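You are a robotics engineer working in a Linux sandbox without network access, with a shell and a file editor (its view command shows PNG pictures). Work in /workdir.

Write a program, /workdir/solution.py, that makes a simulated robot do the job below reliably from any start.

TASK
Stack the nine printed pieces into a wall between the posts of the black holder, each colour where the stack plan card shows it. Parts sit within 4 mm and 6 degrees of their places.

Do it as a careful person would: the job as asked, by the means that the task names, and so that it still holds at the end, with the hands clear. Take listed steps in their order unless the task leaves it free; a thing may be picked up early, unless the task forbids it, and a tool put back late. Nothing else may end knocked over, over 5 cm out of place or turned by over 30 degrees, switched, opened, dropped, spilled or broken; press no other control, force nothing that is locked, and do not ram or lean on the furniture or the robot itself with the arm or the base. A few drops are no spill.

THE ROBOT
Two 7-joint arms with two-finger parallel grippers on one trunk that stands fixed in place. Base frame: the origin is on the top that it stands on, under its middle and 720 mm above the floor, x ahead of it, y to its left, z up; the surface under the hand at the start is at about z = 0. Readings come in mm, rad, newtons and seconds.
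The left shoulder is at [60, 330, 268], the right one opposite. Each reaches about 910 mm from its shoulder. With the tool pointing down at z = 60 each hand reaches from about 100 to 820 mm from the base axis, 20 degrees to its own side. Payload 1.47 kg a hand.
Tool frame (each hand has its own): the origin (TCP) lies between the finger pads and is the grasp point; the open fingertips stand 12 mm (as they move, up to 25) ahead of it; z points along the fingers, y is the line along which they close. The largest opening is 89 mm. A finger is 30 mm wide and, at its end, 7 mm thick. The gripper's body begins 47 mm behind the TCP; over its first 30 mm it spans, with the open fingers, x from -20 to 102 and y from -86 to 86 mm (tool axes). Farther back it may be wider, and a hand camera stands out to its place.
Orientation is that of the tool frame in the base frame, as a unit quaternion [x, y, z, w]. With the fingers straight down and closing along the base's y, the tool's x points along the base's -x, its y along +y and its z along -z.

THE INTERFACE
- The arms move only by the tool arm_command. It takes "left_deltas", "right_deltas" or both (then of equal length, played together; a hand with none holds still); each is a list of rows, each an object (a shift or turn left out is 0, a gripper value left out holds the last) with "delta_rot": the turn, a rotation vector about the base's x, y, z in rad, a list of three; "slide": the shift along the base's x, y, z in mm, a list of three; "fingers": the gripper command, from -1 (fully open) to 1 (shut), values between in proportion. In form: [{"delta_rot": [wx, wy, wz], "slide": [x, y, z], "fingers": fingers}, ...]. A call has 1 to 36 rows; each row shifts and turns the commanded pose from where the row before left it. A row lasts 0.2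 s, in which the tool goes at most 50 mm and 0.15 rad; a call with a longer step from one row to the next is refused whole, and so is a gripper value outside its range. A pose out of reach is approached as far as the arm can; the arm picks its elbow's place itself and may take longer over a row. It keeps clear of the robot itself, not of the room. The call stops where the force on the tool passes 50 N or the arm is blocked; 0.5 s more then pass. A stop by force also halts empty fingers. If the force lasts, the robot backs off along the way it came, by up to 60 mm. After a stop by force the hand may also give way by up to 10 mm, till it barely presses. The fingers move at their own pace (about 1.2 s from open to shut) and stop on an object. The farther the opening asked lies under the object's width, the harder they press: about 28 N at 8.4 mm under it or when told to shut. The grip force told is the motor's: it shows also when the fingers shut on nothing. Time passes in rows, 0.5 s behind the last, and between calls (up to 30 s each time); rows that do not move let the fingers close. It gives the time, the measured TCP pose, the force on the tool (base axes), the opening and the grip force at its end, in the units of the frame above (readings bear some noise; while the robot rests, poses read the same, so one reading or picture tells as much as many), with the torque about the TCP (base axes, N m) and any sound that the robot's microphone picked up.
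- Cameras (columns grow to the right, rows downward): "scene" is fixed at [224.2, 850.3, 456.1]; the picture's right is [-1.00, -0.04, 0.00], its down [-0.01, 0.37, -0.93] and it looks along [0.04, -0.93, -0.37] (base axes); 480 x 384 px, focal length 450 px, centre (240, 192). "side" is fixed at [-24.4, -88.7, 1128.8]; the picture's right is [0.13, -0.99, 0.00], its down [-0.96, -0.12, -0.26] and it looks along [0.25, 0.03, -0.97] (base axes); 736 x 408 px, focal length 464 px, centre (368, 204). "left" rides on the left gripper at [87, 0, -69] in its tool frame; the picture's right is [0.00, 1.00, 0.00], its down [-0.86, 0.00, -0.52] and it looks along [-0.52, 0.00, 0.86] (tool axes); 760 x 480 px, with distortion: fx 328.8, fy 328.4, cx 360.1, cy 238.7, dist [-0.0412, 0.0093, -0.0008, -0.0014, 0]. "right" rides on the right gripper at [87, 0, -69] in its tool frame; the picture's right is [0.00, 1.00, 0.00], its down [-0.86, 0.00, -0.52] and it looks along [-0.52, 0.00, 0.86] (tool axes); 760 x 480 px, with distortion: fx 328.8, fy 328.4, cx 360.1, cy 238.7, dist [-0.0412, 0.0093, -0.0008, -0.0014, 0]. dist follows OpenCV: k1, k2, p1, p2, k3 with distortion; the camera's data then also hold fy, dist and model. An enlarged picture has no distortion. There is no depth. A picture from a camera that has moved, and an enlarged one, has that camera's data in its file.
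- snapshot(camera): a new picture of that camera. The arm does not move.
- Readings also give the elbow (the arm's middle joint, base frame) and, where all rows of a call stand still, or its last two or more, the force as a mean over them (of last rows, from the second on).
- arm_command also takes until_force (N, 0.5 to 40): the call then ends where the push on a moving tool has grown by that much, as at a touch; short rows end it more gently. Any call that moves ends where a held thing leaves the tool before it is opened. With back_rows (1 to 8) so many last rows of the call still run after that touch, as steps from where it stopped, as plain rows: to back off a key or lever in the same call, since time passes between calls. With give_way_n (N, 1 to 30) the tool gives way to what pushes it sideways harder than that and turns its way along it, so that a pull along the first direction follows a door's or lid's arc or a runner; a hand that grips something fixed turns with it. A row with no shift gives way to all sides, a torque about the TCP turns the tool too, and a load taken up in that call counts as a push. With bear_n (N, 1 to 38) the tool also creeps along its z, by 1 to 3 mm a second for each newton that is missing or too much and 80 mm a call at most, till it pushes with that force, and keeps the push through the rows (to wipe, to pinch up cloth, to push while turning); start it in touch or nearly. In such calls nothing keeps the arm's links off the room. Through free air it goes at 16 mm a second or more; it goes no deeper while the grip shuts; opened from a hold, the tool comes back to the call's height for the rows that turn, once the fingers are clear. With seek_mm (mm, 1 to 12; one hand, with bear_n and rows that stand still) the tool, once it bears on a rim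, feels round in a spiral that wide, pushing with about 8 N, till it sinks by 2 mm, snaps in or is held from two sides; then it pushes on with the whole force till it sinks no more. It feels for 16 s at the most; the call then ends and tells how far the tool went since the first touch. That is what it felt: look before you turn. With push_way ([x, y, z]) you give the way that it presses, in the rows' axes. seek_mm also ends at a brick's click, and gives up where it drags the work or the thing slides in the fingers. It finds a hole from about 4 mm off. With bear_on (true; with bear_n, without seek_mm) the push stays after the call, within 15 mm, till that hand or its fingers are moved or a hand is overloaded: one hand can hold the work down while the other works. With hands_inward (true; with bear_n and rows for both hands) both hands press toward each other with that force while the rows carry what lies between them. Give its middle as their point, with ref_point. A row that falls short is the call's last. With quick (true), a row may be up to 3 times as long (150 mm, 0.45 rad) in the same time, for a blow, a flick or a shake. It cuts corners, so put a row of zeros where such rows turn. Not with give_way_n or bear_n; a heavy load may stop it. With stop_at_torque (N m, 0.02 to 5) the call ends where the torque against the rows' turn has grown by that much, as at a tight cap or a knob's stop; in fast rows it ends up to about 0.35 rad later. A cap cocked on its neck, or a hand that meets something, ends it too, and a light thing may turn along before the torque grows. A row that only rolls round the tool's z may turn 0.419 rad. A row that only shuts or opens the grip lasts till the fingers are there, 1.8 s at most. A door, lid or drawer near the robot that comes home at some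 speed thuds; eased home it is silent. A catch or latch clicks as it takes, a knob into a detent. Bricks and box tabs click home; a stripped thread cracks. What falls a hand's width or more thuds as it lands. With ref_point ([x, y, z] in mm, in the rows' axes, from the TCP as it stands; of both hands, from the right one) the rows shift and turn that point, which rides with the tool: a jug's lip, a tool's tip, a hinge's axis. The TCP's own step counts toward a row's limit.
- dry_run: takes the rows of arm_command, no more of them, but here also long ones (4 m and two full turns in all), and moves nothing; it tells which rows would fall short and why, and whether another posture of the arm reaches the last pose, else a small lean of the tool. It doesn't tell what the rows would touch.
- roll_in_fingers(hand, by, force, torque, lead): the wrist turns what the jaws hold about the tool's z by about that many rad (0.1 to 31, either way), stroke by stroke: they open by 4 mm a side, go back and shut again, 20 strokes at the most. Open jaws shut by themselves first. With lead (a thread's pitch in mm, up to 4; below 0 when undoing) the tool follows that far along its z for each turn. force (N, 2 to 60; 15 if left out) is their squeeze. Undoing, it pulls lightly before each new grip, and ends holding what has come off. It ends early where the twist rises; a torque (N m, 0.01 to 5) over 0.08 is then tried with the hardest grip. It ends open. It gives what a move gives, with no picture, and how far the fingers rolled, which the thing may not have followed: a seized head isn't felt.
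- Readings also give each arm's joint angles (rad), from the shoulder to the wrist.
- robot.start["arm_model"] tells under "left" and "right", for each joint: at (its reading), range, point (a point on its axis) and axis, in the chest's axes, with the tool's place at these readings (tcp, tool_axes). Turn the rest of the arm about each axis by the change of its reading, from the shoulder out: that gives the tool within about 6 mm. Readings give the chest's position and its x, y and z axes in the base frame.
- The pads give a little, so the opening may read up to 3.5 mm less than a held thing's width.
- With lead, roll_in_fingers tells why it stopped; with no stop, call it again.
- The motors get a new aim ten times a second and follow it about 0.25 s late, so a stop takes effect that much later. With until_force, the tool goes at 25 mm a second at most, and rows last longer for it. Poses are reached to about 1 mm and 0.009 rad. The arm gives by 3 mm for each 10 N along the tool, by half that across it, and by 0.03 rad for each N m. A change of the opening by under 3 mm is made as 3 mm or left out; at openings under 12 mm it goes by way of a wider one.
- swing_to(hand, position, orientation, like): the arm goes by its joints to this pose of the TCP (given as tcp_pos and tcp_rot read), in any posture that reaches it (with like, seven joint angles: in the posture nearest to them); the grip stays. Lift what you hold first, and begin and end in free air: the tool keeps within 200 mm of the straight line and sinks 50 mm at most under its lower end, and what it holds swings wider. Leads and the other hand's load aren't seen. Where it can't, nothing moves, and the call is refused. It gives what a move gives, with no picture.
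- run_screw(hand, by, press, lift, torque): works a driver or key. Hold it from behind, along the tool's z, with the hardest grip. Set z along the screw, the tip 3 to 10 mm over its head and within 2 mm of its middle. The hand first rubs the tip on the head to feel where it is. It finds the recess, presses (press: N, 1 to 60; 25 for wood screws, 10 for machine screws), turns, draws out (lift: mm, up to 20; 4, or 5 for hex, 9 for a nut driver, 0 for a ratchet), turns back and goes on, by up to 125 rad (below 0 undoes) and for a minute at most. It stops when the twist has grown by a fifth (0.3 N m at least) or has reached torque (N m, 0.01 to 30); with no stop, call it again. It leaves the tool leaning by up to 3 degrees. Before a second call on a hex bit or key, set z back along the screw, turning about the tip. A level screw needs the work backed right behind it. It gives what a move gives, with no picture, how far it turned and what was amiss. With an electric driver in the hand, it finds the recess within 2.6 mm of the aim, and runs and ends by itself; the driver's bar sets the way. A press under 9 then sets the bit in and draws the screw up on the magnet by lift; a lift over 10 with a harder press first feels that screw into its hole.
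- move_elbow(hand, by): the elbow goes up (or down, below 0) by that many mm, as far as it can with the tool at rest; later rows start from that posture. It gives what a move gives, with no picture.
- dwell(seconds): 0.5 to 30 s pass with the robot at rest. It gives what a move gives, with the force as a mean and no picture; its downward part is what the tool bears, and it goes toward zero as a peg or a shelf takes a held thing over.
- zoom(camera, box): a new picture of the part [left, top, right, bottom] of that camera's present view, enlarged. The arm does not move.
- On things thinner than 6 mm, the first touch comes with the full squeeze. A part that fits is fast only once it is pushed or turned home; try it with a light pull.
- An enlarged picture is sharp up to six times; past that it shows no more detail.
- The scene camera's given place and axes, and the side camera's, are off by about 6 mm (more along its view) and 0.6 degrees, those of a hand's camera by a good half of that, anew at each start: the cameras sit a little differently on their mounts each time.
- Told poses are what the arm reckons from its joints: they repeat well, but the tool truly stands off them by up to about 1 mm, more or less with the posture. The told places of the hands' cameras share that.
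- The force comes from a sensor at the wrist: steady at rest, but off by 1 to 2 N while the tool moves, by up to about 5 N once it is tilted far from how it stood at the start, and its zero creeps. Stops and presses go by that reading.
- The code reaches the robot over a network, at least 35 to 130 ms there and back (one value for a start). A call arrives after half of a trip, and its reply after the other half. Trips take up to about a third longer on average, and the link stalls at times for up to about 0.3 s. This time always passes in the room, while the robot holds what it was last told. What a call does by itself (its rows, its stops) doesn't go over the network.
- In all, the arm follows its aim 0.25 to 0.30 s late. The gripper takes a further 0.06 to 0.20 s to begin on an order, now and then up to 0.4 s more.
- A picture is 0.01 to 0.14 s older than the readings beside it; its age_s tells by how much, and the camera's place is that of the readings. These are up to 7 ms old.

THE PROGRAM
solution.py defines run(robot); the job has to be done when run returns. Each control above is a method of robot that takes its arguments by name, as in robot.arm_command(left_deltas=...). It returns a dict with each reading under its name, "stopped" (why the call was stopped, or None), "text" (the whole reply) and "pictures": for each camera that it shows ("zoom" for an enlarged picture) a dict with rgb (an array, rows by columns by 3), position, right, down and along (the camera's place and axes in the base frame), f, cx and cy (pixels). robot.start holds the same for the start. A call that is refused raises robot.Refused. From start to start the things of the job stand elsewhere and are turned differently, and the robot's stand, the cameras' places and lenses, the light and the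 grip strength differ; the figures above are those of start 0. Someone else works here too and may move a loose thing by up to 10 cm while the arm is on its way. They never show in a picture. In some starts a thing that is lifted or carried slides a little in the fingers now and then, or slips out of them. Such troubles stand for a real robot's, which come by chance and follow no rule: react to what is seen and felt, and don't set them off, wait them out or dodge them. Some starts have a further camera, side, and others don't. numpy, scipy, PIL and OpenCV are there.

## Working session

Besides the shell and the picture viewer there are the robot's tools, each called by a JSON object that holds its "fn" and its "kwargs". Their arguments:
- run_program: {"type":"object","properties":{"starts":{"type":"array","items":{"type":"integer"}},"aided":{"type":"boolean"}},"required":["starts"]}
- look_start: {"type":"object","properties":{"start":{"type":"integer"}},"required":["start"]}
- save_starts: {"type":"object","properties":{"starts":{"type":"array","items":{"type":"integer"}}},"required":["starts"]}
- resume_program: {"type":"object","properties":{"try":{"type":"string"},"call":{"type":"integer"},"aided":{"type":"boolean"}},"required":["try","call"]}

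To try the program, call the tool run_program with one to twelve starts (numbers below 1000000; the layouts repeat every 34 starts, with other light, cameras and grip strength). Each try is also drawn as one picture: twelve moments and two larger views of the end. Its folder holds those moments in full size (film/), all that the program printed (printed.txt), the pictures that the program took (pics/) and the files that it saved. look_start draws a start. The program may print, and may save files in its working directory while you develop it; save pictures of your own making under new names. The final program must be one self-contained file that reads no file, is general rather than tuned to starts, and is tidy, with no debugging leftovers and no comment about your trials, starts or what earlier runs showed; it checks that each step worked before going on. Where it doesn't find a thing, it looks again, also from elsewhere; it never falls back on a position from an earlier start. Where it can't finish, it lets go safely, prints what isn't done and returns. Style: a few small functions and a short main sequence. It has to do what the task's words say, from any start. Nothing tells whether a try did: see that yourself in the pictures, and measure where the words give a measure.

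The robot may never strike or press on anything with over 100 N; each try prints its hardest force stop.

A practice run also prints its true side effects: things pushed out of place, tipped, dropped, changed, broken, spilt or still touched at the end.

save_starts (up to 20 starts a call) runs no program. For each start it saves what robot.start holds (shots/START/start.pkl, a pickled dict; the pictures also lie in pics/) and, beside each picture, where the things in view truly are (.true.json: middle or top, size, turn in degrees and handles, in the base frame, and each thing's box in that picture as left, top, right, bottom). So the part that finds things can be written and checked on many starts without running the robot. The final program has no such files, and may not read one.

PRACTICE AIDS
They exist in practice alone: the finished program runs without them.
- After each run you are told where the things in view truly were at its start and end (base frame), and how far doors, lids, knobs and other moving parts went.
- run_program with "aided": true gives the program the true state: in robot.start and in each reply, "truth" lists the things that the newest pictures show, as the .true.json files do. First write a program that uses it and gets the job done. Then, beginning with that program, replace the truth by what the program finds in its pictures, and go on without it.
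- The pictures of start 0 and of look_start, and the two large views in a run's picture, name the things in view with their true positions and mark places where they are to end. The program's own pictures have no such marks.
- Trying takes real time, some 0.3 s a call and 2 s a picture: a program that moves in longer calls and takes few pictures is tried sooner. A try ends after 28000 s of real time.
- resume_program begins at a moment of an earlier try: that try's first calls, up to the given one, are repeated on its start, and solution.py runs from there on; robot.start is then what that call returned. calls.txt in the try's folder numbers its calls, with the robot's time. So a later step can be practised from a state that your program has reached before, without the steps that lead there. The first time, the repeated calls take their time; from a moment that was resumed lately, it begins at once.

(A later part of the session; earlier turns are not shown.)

```bash
cd /workdir && cat parts/e_*.py
```

```text
# ---------------------------------------------------------------- what is known of the scene

TOLERANCE = np.array([4.0, 6.0])      # mm and degrees that a piece may be off its place


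class Scene:
    def __init__(self, robot):
        readings = dict(robot.start)
        self.arms = [Arm(robot, name, readings) for name in ("left", "right")]
        self.card, self.holder = Thing("white", CARD), Thing("black", HOLDER)
        self.pieces = []
        self.area = None        # the part of the table that things were seen to stand on
        self.random = np.random.default_rng(0)

    def other(self, arm):
        return self.arms[arm is self.arms[0]]

    def furniture(self):
        known = [] if self.card.pose is None else [grown(self.card.solids, 7), placed(self.card.pose, BACK_WALL)]
        return join(grown(MAST, 8), *known)

    def wall(self):
        return [self.holder] + [piece for piece in self.pieces if piece.seated]

    def things(self, *without):
        return join(*[thing.solids for thing in [self.holder, *self.pieces] if thing not in without])

    def obstacles(self, arm, piece=None, other_at_home=False):
        other = self.other(arm)
        body = grown(other.solids(other.home if other_at_home else other.posture), 10)
        return join(TABLE, self.furniture(), self.things(piece), body)

    def view(self, picture, arm=None):
        blockers = grown(join(MAST, *[each.solids(each.posture) for each in self.arms]), 3)
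        blockers = blockers[length(blockers[:, :3, 3] - picture["position"]) > 60]
        if arm is None:
            return View(picture, table_colour(picture["rgb"]), blockers)
        if np.any(picture.get("dist", 0)):
            arm.woods.append(table_colour(picture["rgb"]))
        return View({**picture, "position": picture["position"] + arm.offset}, np.median(arm.woods, 0), blockers, arm.mount)

    def snapshot(self, arm, focus=None):
        """A view from a hand's camera, enlarged to the solids in focus if there are any."""
        if focus is None:
            return self.view(arm.call("snapshot", camera=arm.name)["pictures"][arm.name], arm)
        pixels = arm.first_view.project(apply(arm.first_view.pose @ inverse(arm.pose @ arm.camera), corners(focus).reshape(-1, 3)))
        bounds = np.clip([pixels.min(0) - 15, pixels.max(0) + 15], 0, arm.first_view.size).astype(int)
        return self.view(arm.call("zoom", camera=arm.name, box=bounds.ravel().tolist())["pictures"]["zoom"], arm)

    def is_in_slot(self, piece, distance, degrees):
        return any(is_near(twin, self.holder.pose @ piece.slot, distance, degrees) for twin in piece.pose @ symmetries(piece.shape))

    def around(self, *things):
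        """The solids that may hide some things."""
        return join(self.furniture(), self.things(*things, *[piece for piece in self.pieces if not piece.found]))

    def free_pieces(self):
        return [piece for piece in self.pieces if all(arm.load is not piece for arm in self.arms)]

    def track(self, view, piece):
        """Brings a piece's pose up to date with a view; tells whether the view shows it.
        A piece that is seen only in part is not yet taken as found."""
        others, fit = self.around(piece), Support()
        if piece.pose is not None and view.overlooks(piece.pose[:3, 3]):
            count = support([view], piece, others).count
            fit = best_fit([view], piece, [piece.pose] * (count > 30), ON_TABLE, others)
            piece.found &= count < 50 or fit.share > 0.45
        if fit.share < 0.7 or not (piece.found or fit.whole):
            fit = find_piece(view, piece, others)
            if fit.share < 0.75 or piece.found and not fit.whole:
                return False
        piece.pose, piece.found = fit.pose, piece.found or fit.whole
        return piece.found

    def watch(self, view):
        """Tracks all loose pieces, and returns those that the view shows."""
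        return [piece for piece in self.free_pieces() if not piece.seated and self.track(view, piece)]

    def fit_wall(self, views, arm=None):
        """Fits the cameras, the pieces in the holder and an arm's load to the views, and notes which pieces are seated."""
        pieces = [piece for piece in self.free_pieces() if self.is_in_slot(piece, 10, 15)]
        freedoms = {piece: freedom(piece.pose, IN_WALL) if piece.seated else ANYHOW / 6 for piece in pieces}
        freedoms[self.holder] = FIXED
        if arm:
            freedoms[arm.load] = freedom(arm.pose, SLIPPED if len(views) > 1 else IN_FINGERS)
        adjust(views, freedoms, self.around(*freedoms), (5, 3, 2, 1.5, 1.5), ARM_ERROR)
        if arm:
            arm.hold = inverse(arm.pose) @ arm.load.pose
        for piece in pieces:
            fit = support(views, piece, self.around(piece))
            if piece.seated:
                piece.seated = (fit.share - 0.6) * fit.count > -8 and self.is_in_slot(piece, *TOLERANCE)
            else:
                piece.found = fit.share > 0.7 and fit.whole
                piece.seated = piece.found and self.is_in_slot(piece, *0.8 * TOLERANCE)


# ---------------------------------------------------------------- travelling

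def swing_is_clear(arm, first, last, gaps, end_gaps):
    """Whether the straight way between two postures is free and one that swing_to takes."""
    shares = np.linspace(0, 1, int(length((last - first) * (2, 2, 2, 2, 1, 1, 0.5)) / 0.05) + 3)
    postures = first + np.outer(shares, last - first)
    spots = arm.tools(postures)[:, :3, 3]
    straight = spots[0] + np.outer(shares, spots[-1] - spots[0])
    if length(spots - straight).max() > 160 or spots[:, 2].min() < straight[:, 2].min() - 35:
        return False
    ramp = np.arange(len(shares)) - 1.5
    return (gaps(postures) > np.minimum(12, np.minimum(end_gaps[0] + ramp, end_gaps[1] + ramp[::-1]))).all()


def waypoints(scene, arm, ends, count=60):
    """Postures above and around two ends, and between them with the arm drawn in."""
    near = np.tile(ends, (count // 2, 1))
    offsets = scene.random.uniform((-110, -110, 20), (110, 110, 220), (count, 3))
    offsets[:6] = np.outer(np.repeat((60, 130, 220), 2), (0, 0, 1))
    near = arm.solve(frame(offsets) @ arm.tools(near), near)[0]
    between = ends[0] + scene.random.random((count, 7)) * (ends[1] - ends[0]) + scene.random.normal(0, 0.2, (count, 7))
    between[:, 1:6] += scene.random.random((count, 1)) * ((-0.5, 0, 2, 0, 1.6) - between[:, 1:6])
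    return np.clip(np.vstack([near, between]), arm.low + 0.1, arm.high - 0.1)


def shortest_route(costs, is_clear):
    """The cheapest row of nodes from the first to the second whose legs all prove clear, or None."""
    checked = set()
    for _ in range(250):
        before, route = dijkstra(costs, indices=0, return_predecessors=True)[1], [1]
        if before[1] < 0:
            break
        while route[0]:
            route.insert(0, before[route[0]])
        for leg in zip(route, route[1:]):
            if leg not in checked and not is_clear(list(leg)):
                costs[leg] = 0
                costs[leg[0]] *= 1.01
                costs[:, leg[1]] *= 1.01
                break
            checked.add(leg)
        else:
            return route
    return None


def find_way(scene, arm, goal):
    """Postures to swing through to the goal, above all that lies on the table."""
    carried = join(fingers(arm.opening, arm.opening), placed(arm.hold, grown(arm.load.shape, 3)) if arm.load else join())
    obstacles = join(placed(shift(z=CUBE), TABLE), scene.obstacles(arm, arm.load))
    gaps = partial(arm.clearance, carried=carried, obstacles=obstacles)
    ends = np.array([arm.posture, goal])
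    for _ in range(3):
        nodes = waypoints(scene, arm, ends)
        nodes = np.vstack([ends, nodes[gaps(nodes) > 15]])
        room = gaps(nodes)
        costs = abs(nodes[:, None] - nodes).max(2) + 0.3 * length(nodes[:, None] - nodes) + 1
        route = shortest_route(costs, lambda leg: swing_is_clear(arm, *nodes[leg], gaps, room[leg]))
        if route:
            return nodes[route[1:]]
    raise Trouble(f"the {arm.name} arm has no free way")


def travel(scene, arm, goal):
    """Swings an arm, with the piece that it holds, to a posture."""
    if abs(arm.posture - goal).max() < 0.3 and is_near(arm.pose, arm.tools(goal[None])[0], 3, 1.5):
        return
    for posture in find_way(scene, arm, goal):
        stopped = arm.swing(posture)
        if stopped:
            raise Trouble(f"the {arm.name} arm was stopped: {stopped}")


def choose_home(scene, arm):
    """A folded posture in which an arm waits: turned outward if the room allows, else facing the holder."""
    toward = scene.holder.pose[:3, 3] - arm.shoulder
    postures = np.linspace((np.arctan2(toward[1], toward[0]), -0.75, 0, 2.35, 0, 1.55, 0),
                           (1.6 * arm.side, -0.4, 0, 2.15, 0, 1.4, 0), 20) * (arm.axes[0, 2], 1, 1, 1, 1, 1, 1)
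    gaps = arm.clearance(postures, fingers(0, WIDE_OPEN), scene.furniture())
    return postures[-1 if gaps[5:].min() > 15 else gaps.argmax()]


def make_room(scene, arm):
    other = scene.other(arm)
    travel(scene, other, other.home)


def viewpoint(scene, arm, targets, sides, obstacles, count=1500):
    """The cost and the posture of a clear view of the targets, from as near one of the sides as may be."""
    sides = unit(np.array(sides))
    toward = unit(scene.random.choice(sides, count) + scene.random.normal(size=(count, 3)) * scene.random.random((count, 1)))
    right = unit(np.cross(toward, scene.random.normal(size=(count, 3))))
    distance = scene.random.triangular(320, 340, 600, count)
    cameras = frame(targets.mean(0) + distance[:, None] * toward, np.stack([right, np.cross(right, toward), -toward], 2))
    hidden = np.mean([ray_length(target, toward, join(obstacles, arm.column)) < distance for target in targets], 0)
    postures, strain = arm.solve(cameras @ inverse(arm.camera))
    costs = 25 * (1 - (toward @ sides.T).max(1)) + 12 * hidden + distance / 100 + strain + 0.5 * abs(postures - arm.posture).max(1)
    costs[(toward[:, 2] < 0.25) | (arm.tools(postures)[:, 2, 3] < 150)] = np.inf
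    left = np.flatnonzero(costs < np.inf)
    if len(left):
        costs[left[arm.clearance(postures[left], fingers(0, WIDE_OPEN), grown(obstacles, 15)) <= 15]] = np.inf
    return costs.min(), postures[costs.argmin()]


def look_at(scene, target, arms, side=(0, 0, 1)):
    """A view of a point by the best placed of the given arms."""
    options = [(*viewpoint(scene, arm, target[None], [side], scene.obstacles(arm, other_at_home=True)), arm) for arm in arms]
    cost, posture, arm = min(options, key=itemgetter(0))
    if cost == np.inf:
        raise Trouble("no hand can look there")
    make_room(scene, arm)
    travel(scene, arm, posture)
    arm.set_opening(WIDE_OPEN)
    arm.call("dwell", seconds=0.5)
    return scene.snapshot(arm)


# ---------------------------------------------------------------- planning the handling

GRIP = np.dtype([("pose", float, (4, 4)), ("width", float), ("cost", float)])
BACK_OFF, LIFT = 70.0, 50.0


@dataclass
class Move:
    """One pick and place; a target of None is the piece's slot in the wall."""
    cost: float
    arm: Arm
    grip: np.void
    target: np.ndarray = None


def make_grips(shape):
    """The tool poses, in a piece's frame, in which both pads bear squarely on it."""
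    found, cells = [], shape[:, :3, 3]
    pad = grid(np.linspace(-13, 13, 7), [0], np.linspace(-12, 21, 9))
    rim = np.r_[pad, grid((-22, 22), [0], range(-44, 30, 4)), grid(range(-16, 17, 8), [0], (29, -24, -44))]
    for axis, base in enumerate((turn("z", 90), frame(), turn("x", 90))):
        for angle in range(0, 360, 15):
            tools = base @ turn("y", angle) @ frame(grid(np.arange(-42, 43, 3.5), [0], np.arange(-54, 20, 3)))
            across = [k for k in range(3) if k != axis]
            over = (abs(apply(tools, rim)[:, :, None, across] - cells[:, across]) < CUBE / 2 + 0.5).all(-1)
            low, high = np.where(over, cells[:, axis], 99).min(2), np.where(over, cells[:, axis], -99).max(2)
            bears = ((low == low.min(1)[:, None]) & (high == high.max(1)[:, None]) & over.any(2))[:, :len(pad)]
            grips, share = np.zeros(len(tools), GRIP), bears.mean(1)
            middle = (apply(tools, pad) * bears[..., None]).mean(1) / np.maximum(share, 0.01)[:, None]
            tools[:, axis, 3] = (low.min(1) + high.max(1)) / 2
            grips["pose"], grips["width"] = tools, high.max(1) - low.min(1) + CUBE
            grips["cost"] = 0.6 / np.maximum(share, 0.01) + length(middle[:, across]) / 25
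            clear = apply(inverse(tools), corners(shape).reshape(-1, 3))[..., 2].min(1) > -38
            found.append(grips[clear & (share > 0.22) & (grips["width"] < 60)])
    grips = np.concatenate(found * 2)
    grips["pose"][len(grips) // 2:] @= turn("z", 180)
    return grips


def finger_room(grips):
    narrow, wide = (fingers(width, width + PLAY) for width in (CUBE, CUBE + PITCH))
    return np.where((grips["width"] > 40)[:, None, None, None], wide, narrow)


def rated(grips, pose, obstacles=join(), tilt_cost=1.0):
    """Those grips that leave the hand free with the piece at a pose, with their costs raised to suit."""
    tilt = np.degrees(np.arccos(np.clip(-(pose @ grips["pose"])[:, 2, 2], -1, 1)))
    grips, tilt = grips[tilt < 65], tilt[tilt < 65]
    hands = join(*[placed(pose @ grips["pose"], solids) for solids in (HAND, finger_room(grips))])
    lowest = hands[..., 2, 3] - (abs(hands[..., 2, :3]) * (hands[..., 4, :3] - hands[..., 4, 3:])).sum(-1)
    above = (lowest - hands[..., 4, 3]).min(1) > 3
    grips, gaps = grips[above], clearance(hands[above], obstacles, 10.0)
    grips["cost"] += tilt_cost * (tilt[above] / 45) ** 2 + 4 / np.maximum(gaps, 1)
    return grips[gaps > 2.5]


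def varied(grips, each=2):
    """The best few grips of each direction."""
    grips = grips[np.argsort(grips["cost"])]
    _, kinds = np.unique(np.rint(grips["pose"][:, :3, :3] * 19.3).astype(int), axis=0, return_inverse=True)
    return grips[sorted(index for kind in set(kinds) for index in np.flatnonzero(kinds == kind)[:each])]


def way_out(scene, piece, in_wall):
    """The shifts that take a held piece from its place into free air."""
    if not in_wall:
        return [shift(z=LIFT)]
    cubes = apply(piece.slot, piece.shape[:, :3, 3])
    near = [cube[2] for other in scene.pieces if other.seated and other is not piece
            for cube in apply(other.slot, other.shape[:, :3, 3]) if abs(cube[0] - cubes[:, 0]).min() < 1.5 * PITCH]
    rise = max(near, default=0) + PITCH + 12 - cubes[:, 2].min()
    aside = -8 * np.sign(piece.slot[0, 3])
    return [frame(scene.holder.pose[:3, :3] @ step) for step in ((0, 0, rise), (aside, 0, rise), (aside, -60, rise + 10))]


def strain_at(scene, arm, piece, poses, grips, in_wall=False, margin=0):
    """The cost for an arm of coming to, holding and leaving a piece at these poses; infinite where it can't."""
    obstacles = grown(scene.obstacles(arm, piece, other_at_home=True)[1:], margin)
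    tools, room = poses @ grips["pose"], finger_room(grips)
    overhead = shift(z=100) @ tools @ shift(z=-BACK_OFF)
    goals = [tools, tools @ shift(z=-BACK_OFF), tools @ shift(z=-BACK_OFF / 3)]
    postures, costs = arm.solve(tools) if len(grips) else (None, np.zeros(0))
    for goal in goals + [step @ tools for step in way_out(scene, piece, in_wall)[::2]] + [overhead]:
        left = np.flatnonzero(costs < np.inf)
        if len(left):
            reached, strain = arm.solve(goal[left], postures[left])
            gaps = arm.clearance(reached, room[left], obstacles)
            strain = np.where(gaps > 2, strain + 12 / np.maximum(gaps, 2), np.inf)
            costs[left] = np.maximum(costs[left], strain.clip(max=12) if goal is overhead else strain)
    return costs + np.maximum(length(tools[:, :2, 3] - arm.shoulder[:2]) - 420, 0) / 150


def holds(scene, piece, pose, grips, in_wall=False):
    """The moves, still without a target, in which an arm can hold the piece at a pose."""
    grips = varied(grips)
    return [Move(cost + grip["cost"], arm, grip) for arm in scene.arms
            for grip, cost in zip(grips, strain_at(scene, arm, piece, pose, grips, in_wall)) if cost < np.inf]


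def free_places(scene, piece, count=1000):
    """Random poses on the table with room for a piece, and a cost for lying far off the direct way."""
    spots = apply(scene.holder.pose, grid(range(-480, 481, 20), range(-300, 201, 20), [0]))
    spots = spots[scene.area.find_simplex(spots[:, :2]) >= 0]
    fixed = join(scene.furniture(), scene.things(piece), *[arm.column for arm in scene.arms])
    spots = spots[clearance(placed(frame(spots), box((-58, -58, -58), (58, 58, 130), 58)), fixed) > 5]
    spots = scene.random.choice(spots, count)
    detour = length(spots - piece.pose[:3, 3]) + length(spots - (scene.holder.pose @ piece.slot)[:3, 3])
    return frame(spots) @ turn("z", scene.random.uniform(0, 360, count)), detour / 600


def tried_at(scene, piece, moves, places, costs):
    """Draws one of the moves for each place, the cheap ones more often, and adds its cost there."""
    own = np.array([move.cost for move in moves])
    drawn = scene.random.choice(len(moves), len(places), p=softmax(-0.7 * own))
    costs, grips = costs + own[drawn], np.array([move.grip for move in moves], GRIP)[drawn]
    for arm in scene.arms:
        mine = np.array([move.arm is arm for move in moves])[drawn] & (costs < np.inf)
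        costs[mine] += strain_at(scene, arm, piece, places[mine], grips[mine], margin=15)
    return [moves[index] for index in drawn], costs


def moved_grip(twin, grip):
    return np.array((twin @ grip["pose"], grip["width"], grip["cost"]), GRIP)[()]


def plan_regrip(scene, piece, picks, sequels):
    """The best move that sets a piece down so that one of the moves listed for that rest can follow."""
    best = Move(np.inf, None, None)
    for (rest, lean), lasts in zip(rests(piece.shape), sequels):
        firsts = [replace(move, grip=moved_grip(twin, move.grip), target=twin) for twin in symmetries(piece.shape)
                  if lasts for move in holds(scene, piece, piece.pose, rated(picks, rest @ twin))]
        if firsts:
            places, costs = free_places(scene, piece)
            firsts, costs = tried_at(scene, piece, firsts, places @ rest, costs + 0.06 / lean ** 2)
            lasts, costs = tried_at(scene, piece, lasts, places @ rest, costs)
            costs += [0.7 * (first.arm is not last.arm) for first, last in zip(firsts, lasts)]
            if costs.min() < best.cost:
                first, place = firsts[costs.argmin()], places[costs.argmin()] @ rest
                best = Move(costs.min(), first.arm, moved_grip(inverse(first.target), first.grip), place @ first.target)
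    return best if best.arm else None


def plan_direct(scene, piece, ends, fixed, limit):
    """The best move that takes a piece, as it stands, into the wall with one of the given grips."""
    slot, options = scene.holder.pose @ piece.slot, []
    for pose in piece.pose @ symmetries(piece.shape):
        for move in holds(scene, piece, pose, rated(ends, pose, fixed)):
            strain = strain_at(scene, move.arm, piece, slot, move.grip[None], True)[0]
            if move.grip["cost"] + strain < limit:
                options.append((move.cost + strain, move, pose))
    if not options:
        return None
    _, move, piece.pose = min(options, key=itemgetter(0))
    return move


def any_move(scene, grips):
    return [Move(grip["cost"], arm, grip) for grip in varied(grips) for arm in scene.arms]


def plan_stacking(scene, piece, grips):
    """The next move for a piece: into the wall, else to where it is one or two new grips away from it."""
    fixed, slot = join(scene.furniture(), scene.things(piece)), scene.holder.pose @ piece.slot
    poses = [rest for rest, _ in rests(piece.shape)]
    ends = rated(grips[abs(grips["pose"][:, 1, 1]) > 0.9], slot, fixed, 2.0)
    into_wall = [holds(scene, piece, slot, rated(ends, rest), True) for rest in poses]
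    limit = min((move.cost for moves in into_wall for move in moves), default=0) + 4
    into_wall = [[move for move in moves if move.cost < limit] for moves in into_wall]
    picks = rated(grips, piece.pose, fixed)
    move = plan_direct(scene, piece, ends, fixed, limit + 1) or plan_regrip(scene, piece, picks, into_wall)
    if not move and any(into_wall):
        leading = np.concatenate([rated(grips, rest) for rest, moves in zip(poses, into_wall) if moves])
        move = plan_regrip(scene, piece, picks, [any_move(scene, rated(leading, rest)) for rest in poses])
    return move


def plan_clearing(scene, piece, grips):
    """A move that takes a piece to any free place on the table."""
    picks = rated(grips, piece.pose, join(scene.furniture(), scene.things(piece)))
    return plan_regrip(scene, piece, picks, [any_move(scene, rated(grips, rest)) for rest, _ in rests(piece.shape)])


def plan_move(scene, doubt):
    """The piece to move next and its move. Pieces in the way of the one whose turn it is go first.
    The more doubt, the more the choice of grips varies."""
    piece, *later = dropwhile(attrgetter("seated"), scene.pieces)
    above_holder = placed(scene.holder.pose, box((-140, -20, 0), (140, 20, 300)))
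    in_way = [other for other in later if clearance(other.solids[None], above_holder)[0] < 0]
    near = [other for other in later if length(other.pose[:3, 3] - piece.pose[:3, 3]) < 150]
    for plan, chosen in ([(plan_clearing, other) for other in sorted(in_way, key=lambda other: -other.pose[2, 3])[:1]]
                         or [(plan_stacking, piece), (plan_clearing, piece), *[(plan_clearing, other) for other in near]]):
        grips = make_grips(chosen.shape)
        grips["cost"] += doubt * scene.random.random(len(grips))
        move = plan(scene, chosen, grips)
        if move:
            return chosen, move
    raise Trouble(f"no hand can move the {chosen.colour} piece")


def plan_put_down(scene, arm):
    """The best pose on the table for the piece in a hand, as it is held."""
    piece, grips = arm.load, np.array([(inverse(arm.hold), arm.opening, 0)], GRIP)
    options = [(np.inf, None)]
    for rest, lean in rests(piece.shape):
        for grip in rated(grips, rest):
            places, costs = free_places(scene, piece, 400)
            _, costs = tried_at(scene, piece, [Move(grip["cost"], arm, grip)], places @ rest, costs + 0.06 / lean ** 2)
            options.append((costs.min(), places[costs.argmin()] @ rest))
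    cost, target = min(options, key=itemgetter(0))
    if cost == np.inf:
        raise Trouble("there is no place to put it down")
    return target
```

```bash
cd /workdir && cat parts/f_*.py
```

```text
# ---------------------------------------------------------------- looking round

def find_fixtures(scene, pictures):
    """Finds the card and the holder, drawing the hands in and turning them until both are seen."""
    views = [scene.view(picture) for picture in pictures.values()]
    for inward, angle in ((60, 30), (0, -60), (0, 90), (0, -120), (0, 60)):
        scene.card.pose = find_card(views)
        scene.holder.pose = None if scene.card.pose is None else find_holder(views, scene.card)
        if scene.holder.pose is not None:
            return views
        for arm in scene.arms:
            x, y = inward * unit(arm.shoulder[:2] - arm.pose[:2, 3])
            arm.slide(shift(x, y, inward / 2) @ arm.pose @ turn("z", angle))
            views.append(scene.snapshot(arm))
    raise Trouble("the card and the holder were not both found")


def building_order(plan):
    """The pieces, each after all that lie below it; else wide ones first, and from the middle outward."""
    waiting, order = [piece_from_plan(colour, plan) for colour in COLOURS], []
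    while waiting:
        done = np.isin(plan, [piece.colour for piece in order])
        ready = [piece for piece in waiting if (done | (plan == piece.colour))[:-1][plan[1:] == piece.colour].all()]
        if not ready:
            raise Trouble("the plan cannot be stacked from above")
        order.append(min(ready, key=lambda piece: abs(piece.slot[0, 3]) - 10 * np.ptp(piece.shape[:, 0, 3])))
        waiting.remove(order[-1])
    return order


def learn_plan(scene, views):
    for _ in range(5):
        plan = read_plan(views, scene.card)
        if plan is not None:
            return building_order(plan)
        face = scene.card.pose @ CARD_FACE @ frame(card_cells().mean(0))
        views = [look_at(scene, face[:3, 3], scene.arms, (0, 0, 0.5) - face[:3, 1])]
        pose = find_card(views)
        scene.card.pose = scene.card.pose if pose is None else pose
    raise Trouble("the card could not be read")


def calibrate(scene, arm):
    """Finds how a hand's camera truly sits, from views from three sides; returns the holder's exact place."""
    for _ in range(3):
        views, seen = [], set()
        for side in ((-0.8, 0, 1), (0, -0.5, 1), (0.8, 0, 1)):
            views.append(look_at(scene, scene.holder.pose[:3, 3], [arm], scene.holder.pose[:3, :3] @ side))
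            seen.update(scene.watch(views[-1]))
        pose = find_holder(views, scene.card)
        if pose is not None:
            scene.holder.pose = pose
            things = [scene.holder] + [piece for piece in scene.pieces if piece in seen and piece.found]
            mount = adjust(views, dict.fromkeys(things, ON_TABLE), scene.furniture(), (12, 9, 6, 4, 3, 2, 1.5, 1.5),
                           ARM_ERROR, MOUNT_ERROR)
            if support(views, scene.holder, scene.around(scene.holder)).share > 0.7:
                arm.mount = mount
                return scene.holder.pose[:3, 3]
    raise Trouble(f"the {arm.name} hand's camera does not find the holder")


def search(scene):
    """Looks where missing pieces were last, then round the table, until every piece is found."""
    last = [piece.pose[:3, 3] for piece in scene.pieces if piece.pose is not None and not piece.found]
    places = [(-260, 0, 0), (260, 0, 0), (0, -100, 0), (-380, -120, 0), (380, -120, 0), (0, 80, 0), (-330, 130, 0), (330, 130, 0)]
    for place in 2 * last + list(apply(scene.holder.pose, np.array(places))):
        if not all(piece.found for piece in scene.pieces):
            with suppress(Trouble):
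                scene.watch(look_at(scene, place, scene.arms, (*scene.random.uniform(-0.4, 0.4, 2), 1)))
    missing = [piece.colour for piece in scene.pieces if not piece.found]
    if missing:
        raise Trouble("not found: " + ", ".join(missing))


def inspect_wall(scene):
    """Looks at the wall from the front and from above, and notes which pieces are seated."""
    middle = (scene.holder.pose @ shift(z=60))[:3, 3]
    views = [look_at(scene, middle, scene.arms, scene.holder.pose[:3, :3] @ side) for side in ((0, -1, 0.7), (0, 0.5, 1))]
    for _ in range(2):
        scene.fit_wall(views)


def survey(scene, pictures):
    views = find_fixtures(scene, pictures)
    for arm in scene.arms:
        arm.home = choose_home(scene, arm)
    scene.pieces = learn_plan(scene, views)
    first, second = (calibrate(scene, arm) for arm in scene.arms)
    scene.arms[0].offset = second - first
    search(scene)
    feet = corners(join(scene.things(), scene.card.solids)).reshape(-1, 3)[:, :2]
    scene.area = Delaunay(np.vstack([feet, *[arm.shoulder[:2] for arm in scene.arms]]))


# ---------------------------------------------------------------- handling

def come_near(scene, arm, tool, first):
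    """Travels to a first pose, in a posture from which the tool pose is reached."""
    posture, strain = arm.solve(first[None], arm.solve(tool[None])[0])
    if np.isinf(strain[0]):
        raise Trouble("out of reach")
    travel(scene, arm, posture[0])


def lift(scene, arm, least):
    """Raises the held piece straight up till it is clear of everything."""
    heights = np.arange(least, 170, 10.0)
    gaps = clearance(placed(shift(z=heights), arm.load.solids), join(grown(TABLE, CUBE), scene.things(arm.load)))
    arm.slide(shift(z=heights[np.argmax(gaps > 12)]) @ arm.aim, 12)


def let_go(arm, opening):
    arm.load = None
    arm.set_opening(opening)
    arm.slide(arm.aim @ shift(z=-BACK_OFF), 15)


def confirm(scene, arm, piece):
    """Looks whether a loose piece is where it is taken to be."""
    expected, piece.seated = piece.pose, False
    piece.found = piece in scene.watch(scene.snapshot(arm))
    if not piece.found or not is_near(expected, piece.pose, 9, 9):
        raise Trouble(f"the {piece.colour} piece is not where it was expected")


def hand_is_free(scene, piece, tool, width):
    hand = placed(tool[None], join(HAND, fingers(width, width + PLAY)))
    return clearance(hand, join(TABLE, scene.things(piece)))[0] > 0


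def pick(scene, piece, arm, grip):
    make_room(scene, arm)
    come_near(scene, arm, piece.pose @ grip["pose"], piece.pose @ grip["pose"] @ shift(z=-BACK_OFF))
    arm.set_opening(grip["width"] + PLAY)
    confirm(scene, arm, piece)
    tool = piece.pose @ grip["pose"]
    if not hand_is_free(scene, piece, tool, grip["width"]):
        raise Trouble(f"something lies too near the {piece.colour} piece")
    blocked = arm.slide(tool @ shift(z=10 - BACK_OFF)) or arm.slide(tool, 4, until_force=5)
    if not blocked:
        arm.set_opening(0)
    if blocked or abs(arm.opening + 1 - grip["width"]) > 3:
        let_go(arm, grip["width"] + PLAY)
        piece.found = False
        raise Trouble(f"the grip missed the {piece.colour} piece")
    squared = inverse(grip["pose"])
    arm.load, arm.hold = piece, nudged(squared, difference(squared, inverse(arm.pose) @ piece.pose) * (1, 0, 1, 0, 1, 0))
    lift(scene, arm, LIFT)


def check_hold(scene, arm, views):
    """Finds how the held piece now lies in the fingers, if enough of it shows; tells whether the views agree."""
    piece, others = arm.load, scene.around(arm.load)
    if support(views, piece, others).count < 40:
        return True
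    best = best_fit(views, piece, [piece.pose], freedom(arm.pose, IN_FINGERS), others)
    for angles, spreads in (([0], IN_FINGERS), ((0, -12, 12, -24, 24), SLIPPED)):
        if best.share < 0.85:
            x, z, angle = grid((0, -7, 7), (0, 7, -7, 14), angles).T
            fit = best_fit(views, piece, arm.pose @ shift(x, 0, z) @ turn("y", angle) @ arm.hold, freedom(arm.pose, spreads), others)
            best = fit if fit.share > best.share + 0.07 else best
    if best.share > 0.6:
        piece.pose, arm.hold = best.pose, inverse(arm.pose) @ best.pose
    return best.share > 0.6


def carry(arm, pose, pace, force=4):
    """Takes the held piece straight toward a pose till it touches something; tells whether it did."""
    return arm.slide(pose @ inverse(arm.hold), pace, until_force=force)


def set_on_table(scene, arm, target):
    piece, above = arm.load, shift(z=LIFT) @ target
    come_near(scene, arm, target @ inverse(arm.hold), above @ inverse(arm.hold))
    for _ in range(4):
        view = scene.snapshot(arm)
        check_hold(scene, arm, [view])
        if is_near(piece.pose, target, 6, 3):
            break
        scene.watch(view)
        if (clearance(placed(target[None], piece.shape), scene.things(piece))[0] < 10
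                or not hand_is_free(scene, piece, target @ inverse(arm.hold), arm.opening)):
            raise Trouble(f"the {piece.colour} piece cannot be set down as planned")
        if not carry(arm, shift(z=8) @ target, 5):
            carry(arm, shift(z=-8) @ target, 1.5, 3)
    let_go(arm, arm.opening + PLAY)
    piece.pose = target
    confirm(scene, arm, piece)


def post_watcher(scene, arm):
    """Brings the other hand, if it can get there, to where it sees the held piece go into the wall.
    Returns the arms that see it."""
    watcher, piece, slot = scene.other(arm), arm.load, scene.holder.pose @ arm.load.slot
    lowered = arm.solve(slot @ inverse(arm.hold) @ shift(z=(0, -BACK_OFF)), arm.posture)[0]
    obstacles = join(scene.obstacles(watcher, piece), *[grown(arm.solids(posture), 10) for posture in lowered])
    targets = apply(np.array([piece.pose, slot]), piece.shape[:, :3, 3]).reshape(-1, 3)
    for height in (0.5, 1, 2):
        cost, posture = viewpoint(scene, watcher, targets, grid([0], (-1, 1), [height]) @ slot[:3, :3].T, obstacles)
        with suppress(Trouble):
            if cost < np.inf:
                travel(scene, watcher, posture)
                watcher.set_opening(WIDE_OPEN)
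                return [arm, watcher]
    return [arm]


def measure_wall(scene, arms):
    """Measures the wall, and the piece that the first arm holds, with the cameras of the given arms."""
    arm, seated = arms[0], scene.wall()[1:]
    arm.call("dwell", seconds=0.5)
    focus = join(scene.holder.solids, arm.load.solids if arm.load else join())
    views = [scene.snapshot(arm)] + [scene.snapshot(watcher, focus) for watcher in arms[1:]]
    scene.fit_wall(views)
    if arm.load and not check_hold(scene, arm, views):
        raise Trouble(f"the {arm.load.colour} piece lies askew in the fingers")
    scene.fit_wall(views, arm if arm.load else None)
    if not all(piece.seated for piece in seated):
        raise Trouble("the wall has changed")


def best_entry(scene, piece):
    """The shift along the wall that keeps a piece clearest of its neighbours, and the height at which it comes to rest."""
    wall, slot = join(*[thing.solids for thing in scene.wall()]), scene.holder.pose @ piece.slot
    offsets, heights = np.arange(-3, 3.01, 0.1), np.arange(2, -3, -0.2)
    way = join(*[placed(shift(z=height), piece.shape) for height in (6, 30, 55)])
    offset = offsets[np.argmax(clearance(placed(slot @ shift(offsets), way), grown(wall, -1), 2.8) - 0.05 * abs(offsets))]
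    touches = clearance(placed(slot @ shift(offset, 0, heights), grown(piece.shape, (-2, 0, 0, 0))), wall) < 0
    return offset, heights[touches].max(initial=heights[-1])


def check_way_in(scene, arm):
    """Makes sure that the arm can still seat its piece, as that now lies in the fingers."""
    piece, tool = arm.load, scene.holder.pose @ arm.load.slot @ inverse(arm.hold)
    postures, strain = arm.solve(np.array([frame(), *way_out(scene, piece, True)]) @ tool, arm.posture)
    gaps = arm.clearance(postures, fingers(CUBE, CUBE + PLAY), scene.obstacles(arm, piece))
    if strain.max() == np.inf or gaps.min() < 0:
        raise Trouble(f"the {piece.colour} piece has slid too far in the fingers")


def set_in_wall(scene, arm):
    piece, slot = arm.load, scene.holder.pose @ arm.load.slot
    above, beside, before = (step @ slot for step in way_out(scene, piece, True))
    come_near(scene, arm, slot @ inverse(arm.hold), before @ inverse(arm.hold))
    arms = post_watcher(scene, arm)
    measure_wall(scene, arms)
    check_way_in(scene, arm)
    if carry(arm, before, 5) or carry(arm, beside, 5) or carry(arm, above @ shift(best_entry(scene, piece)[0]), 3):
        raise Trouble(f"the {piece.colour} piece met something above the wall")
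    measure_wall(scene, arms)
    for force, aside in ((3, 0), (4, 0), (5, 1), (5, -1), (8, 0)):
        check_way_in(scene, arm)
        offset, height = best_entry(scene, piece)
        carry(arm, slot @ shift(offset + aside, 0, piece.pose[2, 3] - slot[2, 3] + 3), 3, 10)
        if not carry(arm, slot @ shift(offset + aside, 0, height + 2), 3, force):
            carry(arm, slot @ shift(z=height + 1), 1, 3)
            carry(arm, slot @ shift(z=height - 4), 1, 3)
        measure_wall(scene, arms)
        if scene.is_in_slot(piece, 2.5, 3):
            let_go(arm, CUBE + PLAY)
            measure_wall(scene, arms)
            break
    if not piece.seated:
        raise Trouble(f"the {piece.colour} piece did not go into its place")
    make_room(scene, arm)


def put_down(scene, arm):
    lift(scene, arm, 10)
    make_room(scene, arm)
    check_hold(scene, arm, [scene.snapshot(arm)])
    set_on_table(scene, arm, plan_put_down(scene, arm))


# ---------------------------------------------------------------- the job

def take_stock(scene):
    """Empties the hands and finds out anew where everything is."""
    for arm in scene.arms:
        if arm.load:
            put_down(scene, arm)
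    if any(scene.is_in_slot(piece, 10, 15) for piece in scene.pieces):
        inspect_wall(scene)
    search(scene)


def move_next_piece(scene, doubt):
    search(scene)
    piece, move = plan_move(scene, doubt)
    pick(scene, piece, move.arm, move.grip)
    if move.target is None:
        set_in_wall(scene, move.arm)
    else:
        set_on_table(scene, move.arm, move.target)


def build_wall(scene):
    """Moves pieces till a last look finds them all seated, or till too many steps in a row have failed."""
    failures = 0
    for _ in range(90):
        try:
            if failures or all(piece.seated for piece in scene.pieces):
                take_stock(scene)
                if all(piece.seated for piece in scene.pieces):
                    return
            move_next_piece(scene, failures)
            failures = 0
        except Trouble as trouble:
            failures += 1
            if failures > 7:
                raise
            print("Trying again:", trouble)
    raise Trouble("too many steps were needed")


def clear_hands(scene):
    for arm in scene.arms:
        with suppress(Trouble):
            if arm.load:
                put_down(scene, arm)
        with suppress(Trouble):
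            if arm.load:
                carry(arm, shift(z=-arm.load.pose[2, 3]) @ arm.load.pose, 5)
                let_go(arm, arm.opening + PLAY)
    for arm in 2 * scene.arms:
        with suppress(Trouble):
            travel(scene, arm, arm.home)


def run(robot):
    scene = Scene(robot)
    try:
        survey(scene, robot.start["pictures"])
        build_wall(scene)
        print("The wall is built as the card shows it.")
    except Trouble as trouble:
        left = ", ".join(piece.colour for piece in scene.pieces if not piece.seated) or "all"
        print(f"Not done: {trouble}. Pieces not seen in their places: {left}.")
    clear_hands(scene)
```

```bash
cd /workdir/dev && cat debug.py lib.py ed.py t2.py; cat tr.sh; ls ../runs ../runs/* | head -80
```

```text
# ================================================================ DEV ONLY
import pickle as _pk, time as _tm, traceback as _tb, sys as _sys, copy as _cp
np.set_printoptions(precision=2,suppress=True,linewidth=200)
_LOG=[];_S={};_T0=_tm.time();_F=open('trace.txt','w')
def _p(*a): print(*a,file=_F,flush=True)
def _d(a,b):
    g=difference(a,b);return np.r_[g[:3],np.degrees(g[3:])]
def _where(): return '/'.join(f.name for f in _tb.extract_stack() if f.name in globals() and not f.name.startswith('_') and f.name not in('run','build_wall','move_next_piece'))
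_call=Arm.call
def _c(self,control,**a):
    n=self.name
    try: r=_call(self,control,**a)
    except Trouble as e:
        _S['n']=_S.get('n',0)+1;_p('  #%d %s %s TROUBLE %s'%(_S['n'],n,control,e),'' if isinstance(e,Refusal) else self.readings['text'][:300].replace('\n',' '));raise
    if control in('snapshot','zoom'):
        sc=_S['scene'];pic=dict(list(r['pictures'].values())[0]);pic['rgb']=cv2.imencode('.png',pic['rgb'])[1]
        _LOG.append(dict(where=_where(),arm=n,pic=pic,truth=r.get('truth'),mount=self.mount,offset=sc.arms[0].offset,wood=np.median(self.woods,0),card=sc.card.pose,holder=sc.holder.pose,piece=_S.get('piece'),
            readings={k:v for k,v in self.readings.items() if k.startswith(('left_','right_'))},pieces={p.colour:(p.pose,p.seated) for p in sc.pieces},found={p.colour:p.found for p in sc.pieces},hold=None,n=_S.get('n',0)+1,loads={a.name:(a.load.colour,a.hold) for a in sc.arms if a.load}))
        _p('  #%d pic %d %s %s'%(_S.get('n',0)+1,len(_LOG)-1,control,_where()))
    else: _p('  #%d %s %s t=%.0f/%.0f w=%.1f F=%s %s'%(_S.get('n',0)+1,n,control,r['time_s'],_tm.time()-_T0,self.opening,np.array(r[n+'_wrist_force']),r['stopped'] or ''),r.get('sound') or r.get('sounds') or '')
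    _S['n']=_S.get('n',0)+1
    return r
Arm.call=_c
_slide=Arm.slide
def _s(self,goal,*a,**k):
    d=_d(self.pose,goal);r=_slide(self,goal,*a,**k);_p('      slide',d[:3],'err',_d(goal,self.pose));return r
Arm.slide=_s
_init=Scene.__init__
def _i(self,robot): _init(self,robot);_S['scene']=self
Scene.__init__=_i
def _wrap(name,before=None,after=None):
    f=globals()[name]
    def _g(*a,**k):
        if before: before(*a,**k)
        r=f(*a,**k)
        if after: after(r,*a,**k)
        return r
    globals()[name]=_g
_tilt=lambda T:round(np.degrees(np.arccos(-T[2,2]*.999999)))
def _pm(r,sc,*a):
    p,m=r;_S.update(piece=p.colour,p=p)
    _p('PLAN',p.colour,m.arm.name,'cost %.1f'%m.cost,'at',p.pose[:3,3],'tilt',_tilt(p.pose@m.grip['pose']),'w %d'%m.grip['width'],'->',*(('wall',_tilt(m.grip['pose'])) if m.target is None else (m.target[:3,3],_tilt(m.target@m.grip['pose']))))
_wrap('plan_move',None,_pm)
_wrap('check_hold',lambda sc,arm,v:_S.update(h=arm.hold),lambda r,sc,arm,v:_p('      HOLD' if is_near(_S['h'],arm.hold,4,3) and r else '      SLIP',r,_d(_S['h'],arm.hold),'%.2f %d'%support(v,arm.load,sc.around(arm.load))[:2]))
_wrap('calibrate',None,lambda r,sc,arm:_p('MOUNT',arm.name,_d(np.eye(4),arm.mount),'holder',_d(np.eye(4),sc.holder.pose)))
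def _centre(p):
    cc=corners(p.shape).reshape(-1,3);return apply(p.pose,(cc.min(0)+cc.max(0))[None]/2)[0]
def _mw(r,sc,arms):
    tr={t['name'].split()[0]:t for e in _LOG[-2:] for t in e['truth'] or []};p=_S['p']
    _p('      MEASURE',len(arms),'slot off',_d(p.slot,inverse(sc.holder.pose)@p.pose),'vs truth',(_centre(p)-tr[p.colour]['centre'])@sc.holder.pose[:3,:3] if p.colour in tr else '')
_wrap('measure_wall',None,_mw)
_fw=Scene.fit_wall
def _f(sc,views,*a):
    _fw(sc,views,*a);_p('      wall',*['%s%s %.2f/%d'%(p.colour[:3],'' if p.seated else '?' if p.found else '!',*support(views,p,sc.around(p))[:2]) for p in sc.pieces if sc.is_in_slot(p,10,15)])
Scene.fit_wall=_f
_wrap('inspect_wall',None,lambda r,sc:[_p('      INSPECT',t.colour,_d(t.slot,inverse(sc.holder.pose)@t.pose)) for t in sc.wall()[1:]])
_wrap('best_entry',None,lambda r,sc,p:_p('      entry',np.array(r)))
_print=print
def print(*a,**k):
    _print(*a,**k)
    if 'file' not in k: _p('PRINT',*a)
_run=run
def run(robot):
    try: _run(robot)
    except Exception: _tb.print_exc(file=_sys.stdout)
    finally:
        _pk.dump(_LOG,open('log.pkl','wb'));print('real %.0f s, cpu %.0f s, %d pictures'%(_tm.time()-_T0,_tm.process_time(),len(_LOG)))
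import pickle,time,sys,json,glob,os
os.environ['OMP_NUM_THREADS']=os.environ['OPENBLAS_NUM_THREADS']='1'
_f=f'/tmp/sol_{os.getpid()}.py'
open(_f,'w').write(''.join(open(f).read() for f in sorted(glob.glob('/workdir/parts/[a-z]_*.py'))))
exec(compile(open(_f).read(),_f,'exec'))
np.set_printoptions(precision=1,suppress=True,linewidth=170)
PAL=np.array([[180,100,255],[0,0,255],[0,128,255],[0,255,255],[0,200,0],[160,160,0],[255,60,0],[160,0,120],[255,255,255],[0,0,0],[90,110,130]],'u1')
PLAN=np.array([[dict(P='purple',T='teal',O='orange',K='pink',G='green',R='red',B='blue',W='white',Y='yellow')[c] for c in r] for r in['PTTTTOOOK','PPGRROKKK','PBGGRRWYY','BBBGWWWYY']])
def xyh(T): return np.r_[T[:2,3],np.degrees(np.arctan2(T[1,0],T[0,0]))]
def truth(s):
    th={}
    for f in glob.glob(f'/workdir/shots/{s}/pics/*.true.json'):
        for t in json.load(open(f))['things']: th[t['name'].split()[0]]=t
    return th
def true_pose(pc,t):
    cc=corners(pc.shape).reshape(-1,3)
    return shift(*t['centre'][:2],13.5)@turn('z',t['yaw'])@turn('x',-90)@frame(-(cc.min(0)+cc.max(0))/2)
class Fake:
    class Refused(Exception): pass
    def __init__(s,start): s.start=start; s.swings=0; s.t=0
    def arm_command(s,**k):
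        (n,r),=k.items();return {'stopped':None,n[:-7]+'_gripper_width':44.4*(1-r[0]['fingers'])}
    def swing_to(s,hand,position,orientation,like):
        s.swings+=1
        return {'stopped':None,hand+'_tcp_pos':position,hand+'_tcp_rot':orientation,hand+'_joint angles':like}
_fw=find_way
def find_way(scene,arm,goal):
    try: return _fw(scene,arm,goal)
    except Trouble:
        piece=arm.load;carried=join(fingers(arm.opening, arm.opening), placed(arm.hold, grown(arm.load.shape, 3)) if arm.load else join())
        o=scene.other(arm)
        obs=dict(table=placed(shift(z=CUBE),TABLE),card=grown(scene.card.solids,7),wall=placed(scene.card.pose,BACK_WALL),mast=grown(MAST,8),things=scene.things(piece),other=grown(o.solids(o.posture),10),none=join())
        for q in(arm.posture,goal): print('   ',arm.name,q,arm.tools(q[None])[0,:3,3],{n:int(c) for n,ob in obs.items() if (c:=arm.clearance(q[None],carried,ob)[0])<20})
        raise
def D(a,b):
    g=difference(a,b);return np.r_[g[:3],np.degrees(g[3:])]
class Log:
    def __init__(s,n,st='*'):
        s.dir=glob.glob(f'/workdir/runs/{int(n):03d}_start{st}')[0];s.L=pickle.load(open(s.dir+'/log.pkl','rb'))
        s.sc=Scene(Fake(pickle.load(open('/workdir/shots/0/start.pkl','rb'))));s.sc.pieces=building_order(PLAN);s.P={p.colour:p for p in s.sc.pieces}
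    def at(s,i):
        e=s.L[i];sc=s.sc;sc.arms[0].readings.update(e['readings']);arm=s.arm=sc.arms[e['arm']=='right'];arm.mount=e['mount'];arm.woods=[e['wood']]*9;sc.arms[0].offset=e.get('offset',np.zeros(3))
        sc.card.pose,sc.holder.pose=e['card'],e['holder']
        for c,(T,se) in e['pieces'].items(): s.P[c].pose,s.P[c].seated=T,se
        s.piece=s.P.get(e['piece']);s.e=e
        if e['hold'] is not None: s.piece.pose=arm.pose@e['hold']
        for c,f in e.get('found',{}).items(): s.P[c].found=f
        for a in sc.arms: c,a.hold=e.get('loads',{}).get(a.name,(None,None));a.load=s.P.get(c)
        s.pic=dict(e['pic'],rgb=cv2.imdecode(e['pic']['rgb'],1));s.truth={t['name'].split()[0]:t for t in e['truth'] or []}
        return sc.view(s.pic,arm)
def draw(v,things,k=2,gamma=.6,crop=None,others=join()):
    im=cv2.resize((255*np.clip(v.rgb[...,::-1]/255,0,1)**gamma).astype('u1'),None,fx=k,fy=k,interpolation=cv2.INTER_CUBIC)
    for t in things:
        if t.pose is None: continue
        pts,n,off,noise=edge_offsets(v,t,join(others,*[o.solids for o in things if o is not t]),1.5)
        for u,o,z in zip((v.project(pts)+.5)*k-.5,off,noise): cv2.circle(im,tuple(np.rint(u*8).astype(int).tolist()),10,((255,255,255) if t.colour!='white' else (255,0,0)) if abs(o)<2*z else (0,0,0) if o!=o else (0,0,255),-1,cv2.LINE_AA,3)
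    return im if crop is None else im[int(crop[1]*k):int(crop[3]*k),int(crop[0]*k):int(crop[2]*k)]
def sheet(ims,cols,f='/workdir/dev/m.png'):
    h=max(i.shape[0] for i in ims);w=max(i.shape[1] for i in ims);ims=[np.pad(i,((0,h-i.shape[0]),(0,w-i.shape[1]),(0,0))) for i in ims]
    while len(ims)%cols: ims.append(0*ims[0])
    cv2.imwrite(f,np.vstack([np.hstack(ims[i:i+cols]) for i in range(0,len(ims),cols)]))
def centre(p):
    cc=corners(p.shape).reshape(-1,3);return apply(p.pose,(cc.min(0)+cc.max(0))[None]/2)[0]
def sub(f,a,b,n=1):
    import glob;f=glob.glob('/workdir/parts/'+f+'_*.py')[0] if len(f)==1 else f
    s=open(f).read(); assert s.count(a)>=1,(f,a); assert n==0 or s.count(a)==n,(f,a,s.count(a)); open(f,'w').write(s.replace(a,b))
def put(f,name,text):
    """replace a top-level def/class or a method (name with leading 4 spaces) by text"""
    import glob,re;f=glob.glob('/workdir/parts/'+f+'_*.py')[0] if len(f)==1 else f
    L=open(f).read().split('\n');ind=len(name)-len(name.lstrip())
    i=[k for k,l in enumerate(L) if re.match(' '*ind+'(def|class) '+name.strip()+r'\b',l)];assert len(i)==1,(name,i);i=i[0];j=i+1
    while j<len(L) and (not L[j].strip() or L[j].startswith(' '*(ind+1))): j+=1
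    while not L[j-1].strip(): j-=1
    if not text.strip():
        while j<len(L) and not L[j].strip(): j+=1
    L[i:j]=text.strip('\n').split('\n') if text.strip() else [];open(f,'w').write('\n'.join(L))
from lib import *
# t2.py shuffle_mm seed layouts...   offline planner
L=pickle.load(open('/workdir/dev/layouts.pkl','rb'))
def setq(arm,q): arm.swing(q); arm.robot.swings-=1
def shuffle(sc,mm,rng):
    for p in sc.pieces:
        for _ in range(50):
            a=rng.uniform(0,7);T=shift(*rng.uniform(.3,1)*mm*np.array([np.cos(a),np.sin(a)]))@nudged(p.pose,np.r_[0,0,0,0,0,rng.uniform(-.5,.5)])
            if clearance(placed(T[None],p.shape),join(sc.furniture(),sc.things(p),*[a.column for a in sc.arms]))[0]>10: p.pose=T;break
for s in map(int,sys.argv[3:]):
    if s not in L or L[s][1] is None: continue
    rb=Fake(pickle.load(open(f'/workdir/shots/{s}/start.pkl','rb')));sc=Scene(rb);sc.card.pose,sc.holder.pose=L[s];th=truth(s)
    sc.pieces=building_order(PLAN)
    for p in sc.pieces: p.pose=true_pose(p,th[p.colour]);p.found=True
    sc.area=Delaunay(np.vstack([corners(p.solids).reshape(-1,3)[:,:2] for p in sc.pieces+[sc.card]]+[a.shoulder[:2] for a in sc.arms]))
    if float(sys.argv[1]): shuffle(sc,float(sys.argv[1]),np.random.default_rng([s,int(sys.argv[2])]))
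    for a in sc.arms: a.home=choose_home(sc,a)
    out='';t0=time.time();tp=0;doubt=0;last=None;n=0
    while not all(p.seated for p in sc.pieces) and doubt<6 and n<45:
        try:
            t=time.time();p,m=plan_move(sc,doubt);tp+=time.time()-t;arm=m.arm;make_room(sc,arm);n+=1
            if p is not last: out+=' '+p.colour[:2]+':';last=p
            wall=m.target is None;tg=sc.holder.pose@p.slot if wall else m.target
            T0=(p.pose@m.grip['pose'])[None];T1=(tg@m.grip['pose'])[None];q0=arm.solve(T0)[0];q1=arm.solve(T1)[0]
            out+=arm.name[0].upper() if wall else '%s%d'%(arm.name[0],tg[2,3])
            arm.readings[arm.name+'_gripper_width']=m.grip['width']+PLAY
            come_near(sc,arm,T0[0],T0[0]@shift(z=-BACK_OFF));arm.readings[arm.name+'_gripper_width']=m.grip['width']
            P0=p.pose;arm.load,arm.hold=p,inverse(m.grip['pose']);setq(arm,arm.solve(shift(z=LIFT)@T0,q0)[0][0])
            come_near(sc,arm,T1[0],way_out(sc,p,wall)[-1]@T1[0])
            if wall:
                w=post_watcher(sc,arm)[-1];d=(inverse(sc.holder.pose@p.slot)@w.pose@w.camera)[:3,3]
                out+='%+d'%(10*unit(d)[1]) if w is not arm else '(NONE)'
            arm.load=None
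            setq(arm,arm.solve(T1@shift(z=-BACK_OFF),q1)[0][0]);p.pose=tg;p.seated=wall;doubt=0
            if wall: make_room(sc,arm)
        except Trouble as e:
            out+=' !!'+str(e)[:40].replace('no hand can move the ','');doubt+=1
            for a in sc.arms:
                if a.load: a.load.pose=P0;a.load=None
    q=[p for p in sc.pieces if not p.seated]
    print(s,'%.0f/%.0fs'%(tp,time.time()-t0),n,out,'FAIL %s'%q[0].pose[:2,3] if q else '',flush=True)
#!/bin/bash
# tr.sh run start pattern before after [m]
grep -m${6:-1} -B$4 -A$5 "$3" /workdir/runs/$(printf %03d $1)_start$2/trace.txt | grep -v -E "swing_to.*\]  $|dwell" | sed -E 's/: the force on the tool changed.*//; s/ t=[0-9\/]+//; s/arm_command/cmd/; s/ +/ /g; s/\[ /[/g' | awk '/ cmd /{printf "%s",$0; getline n; if(n~/slide/){print n}else{print ""; print n}; next}{print}' | cut -c1-190
../runs:
011_start0
011_start1
011_start10
011_start11
011_start2
011_start3
011_start4
011_start5
011_start6
011_start7
011_start8
011_start9
012_start11
012_start14
013_start1032
013_start1033
013_start1035
013_start1036
013_start1037
013_start1038
013_start1039
013_start1040
013_start1041
013_start1042
013_start1043
013_start1044

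../runs/011_start0:
calls.txt
film
film.png
log.pkl
pics
printed.txt
solution.py
trace.txt

../runs/011_start1:
calls.txt
film
film.png
log.pkl
pics
printed.txt
solution.py
trace.txt

../runs/011_start10:
calls.txt
film
film.png
log.pkl
pics
printed.txt
solution.py
trace.txt

../runs/011_start11:
calls.txt
film
film.png
log.pkl
pics
printed.txt
solution.py
trace.txt

../runs/011_start2:
calls.txt
film
film.png
log.pkl
pics
printed.txt
solution.py
trace.txt

../runs/011_start3:
calls.txt
```

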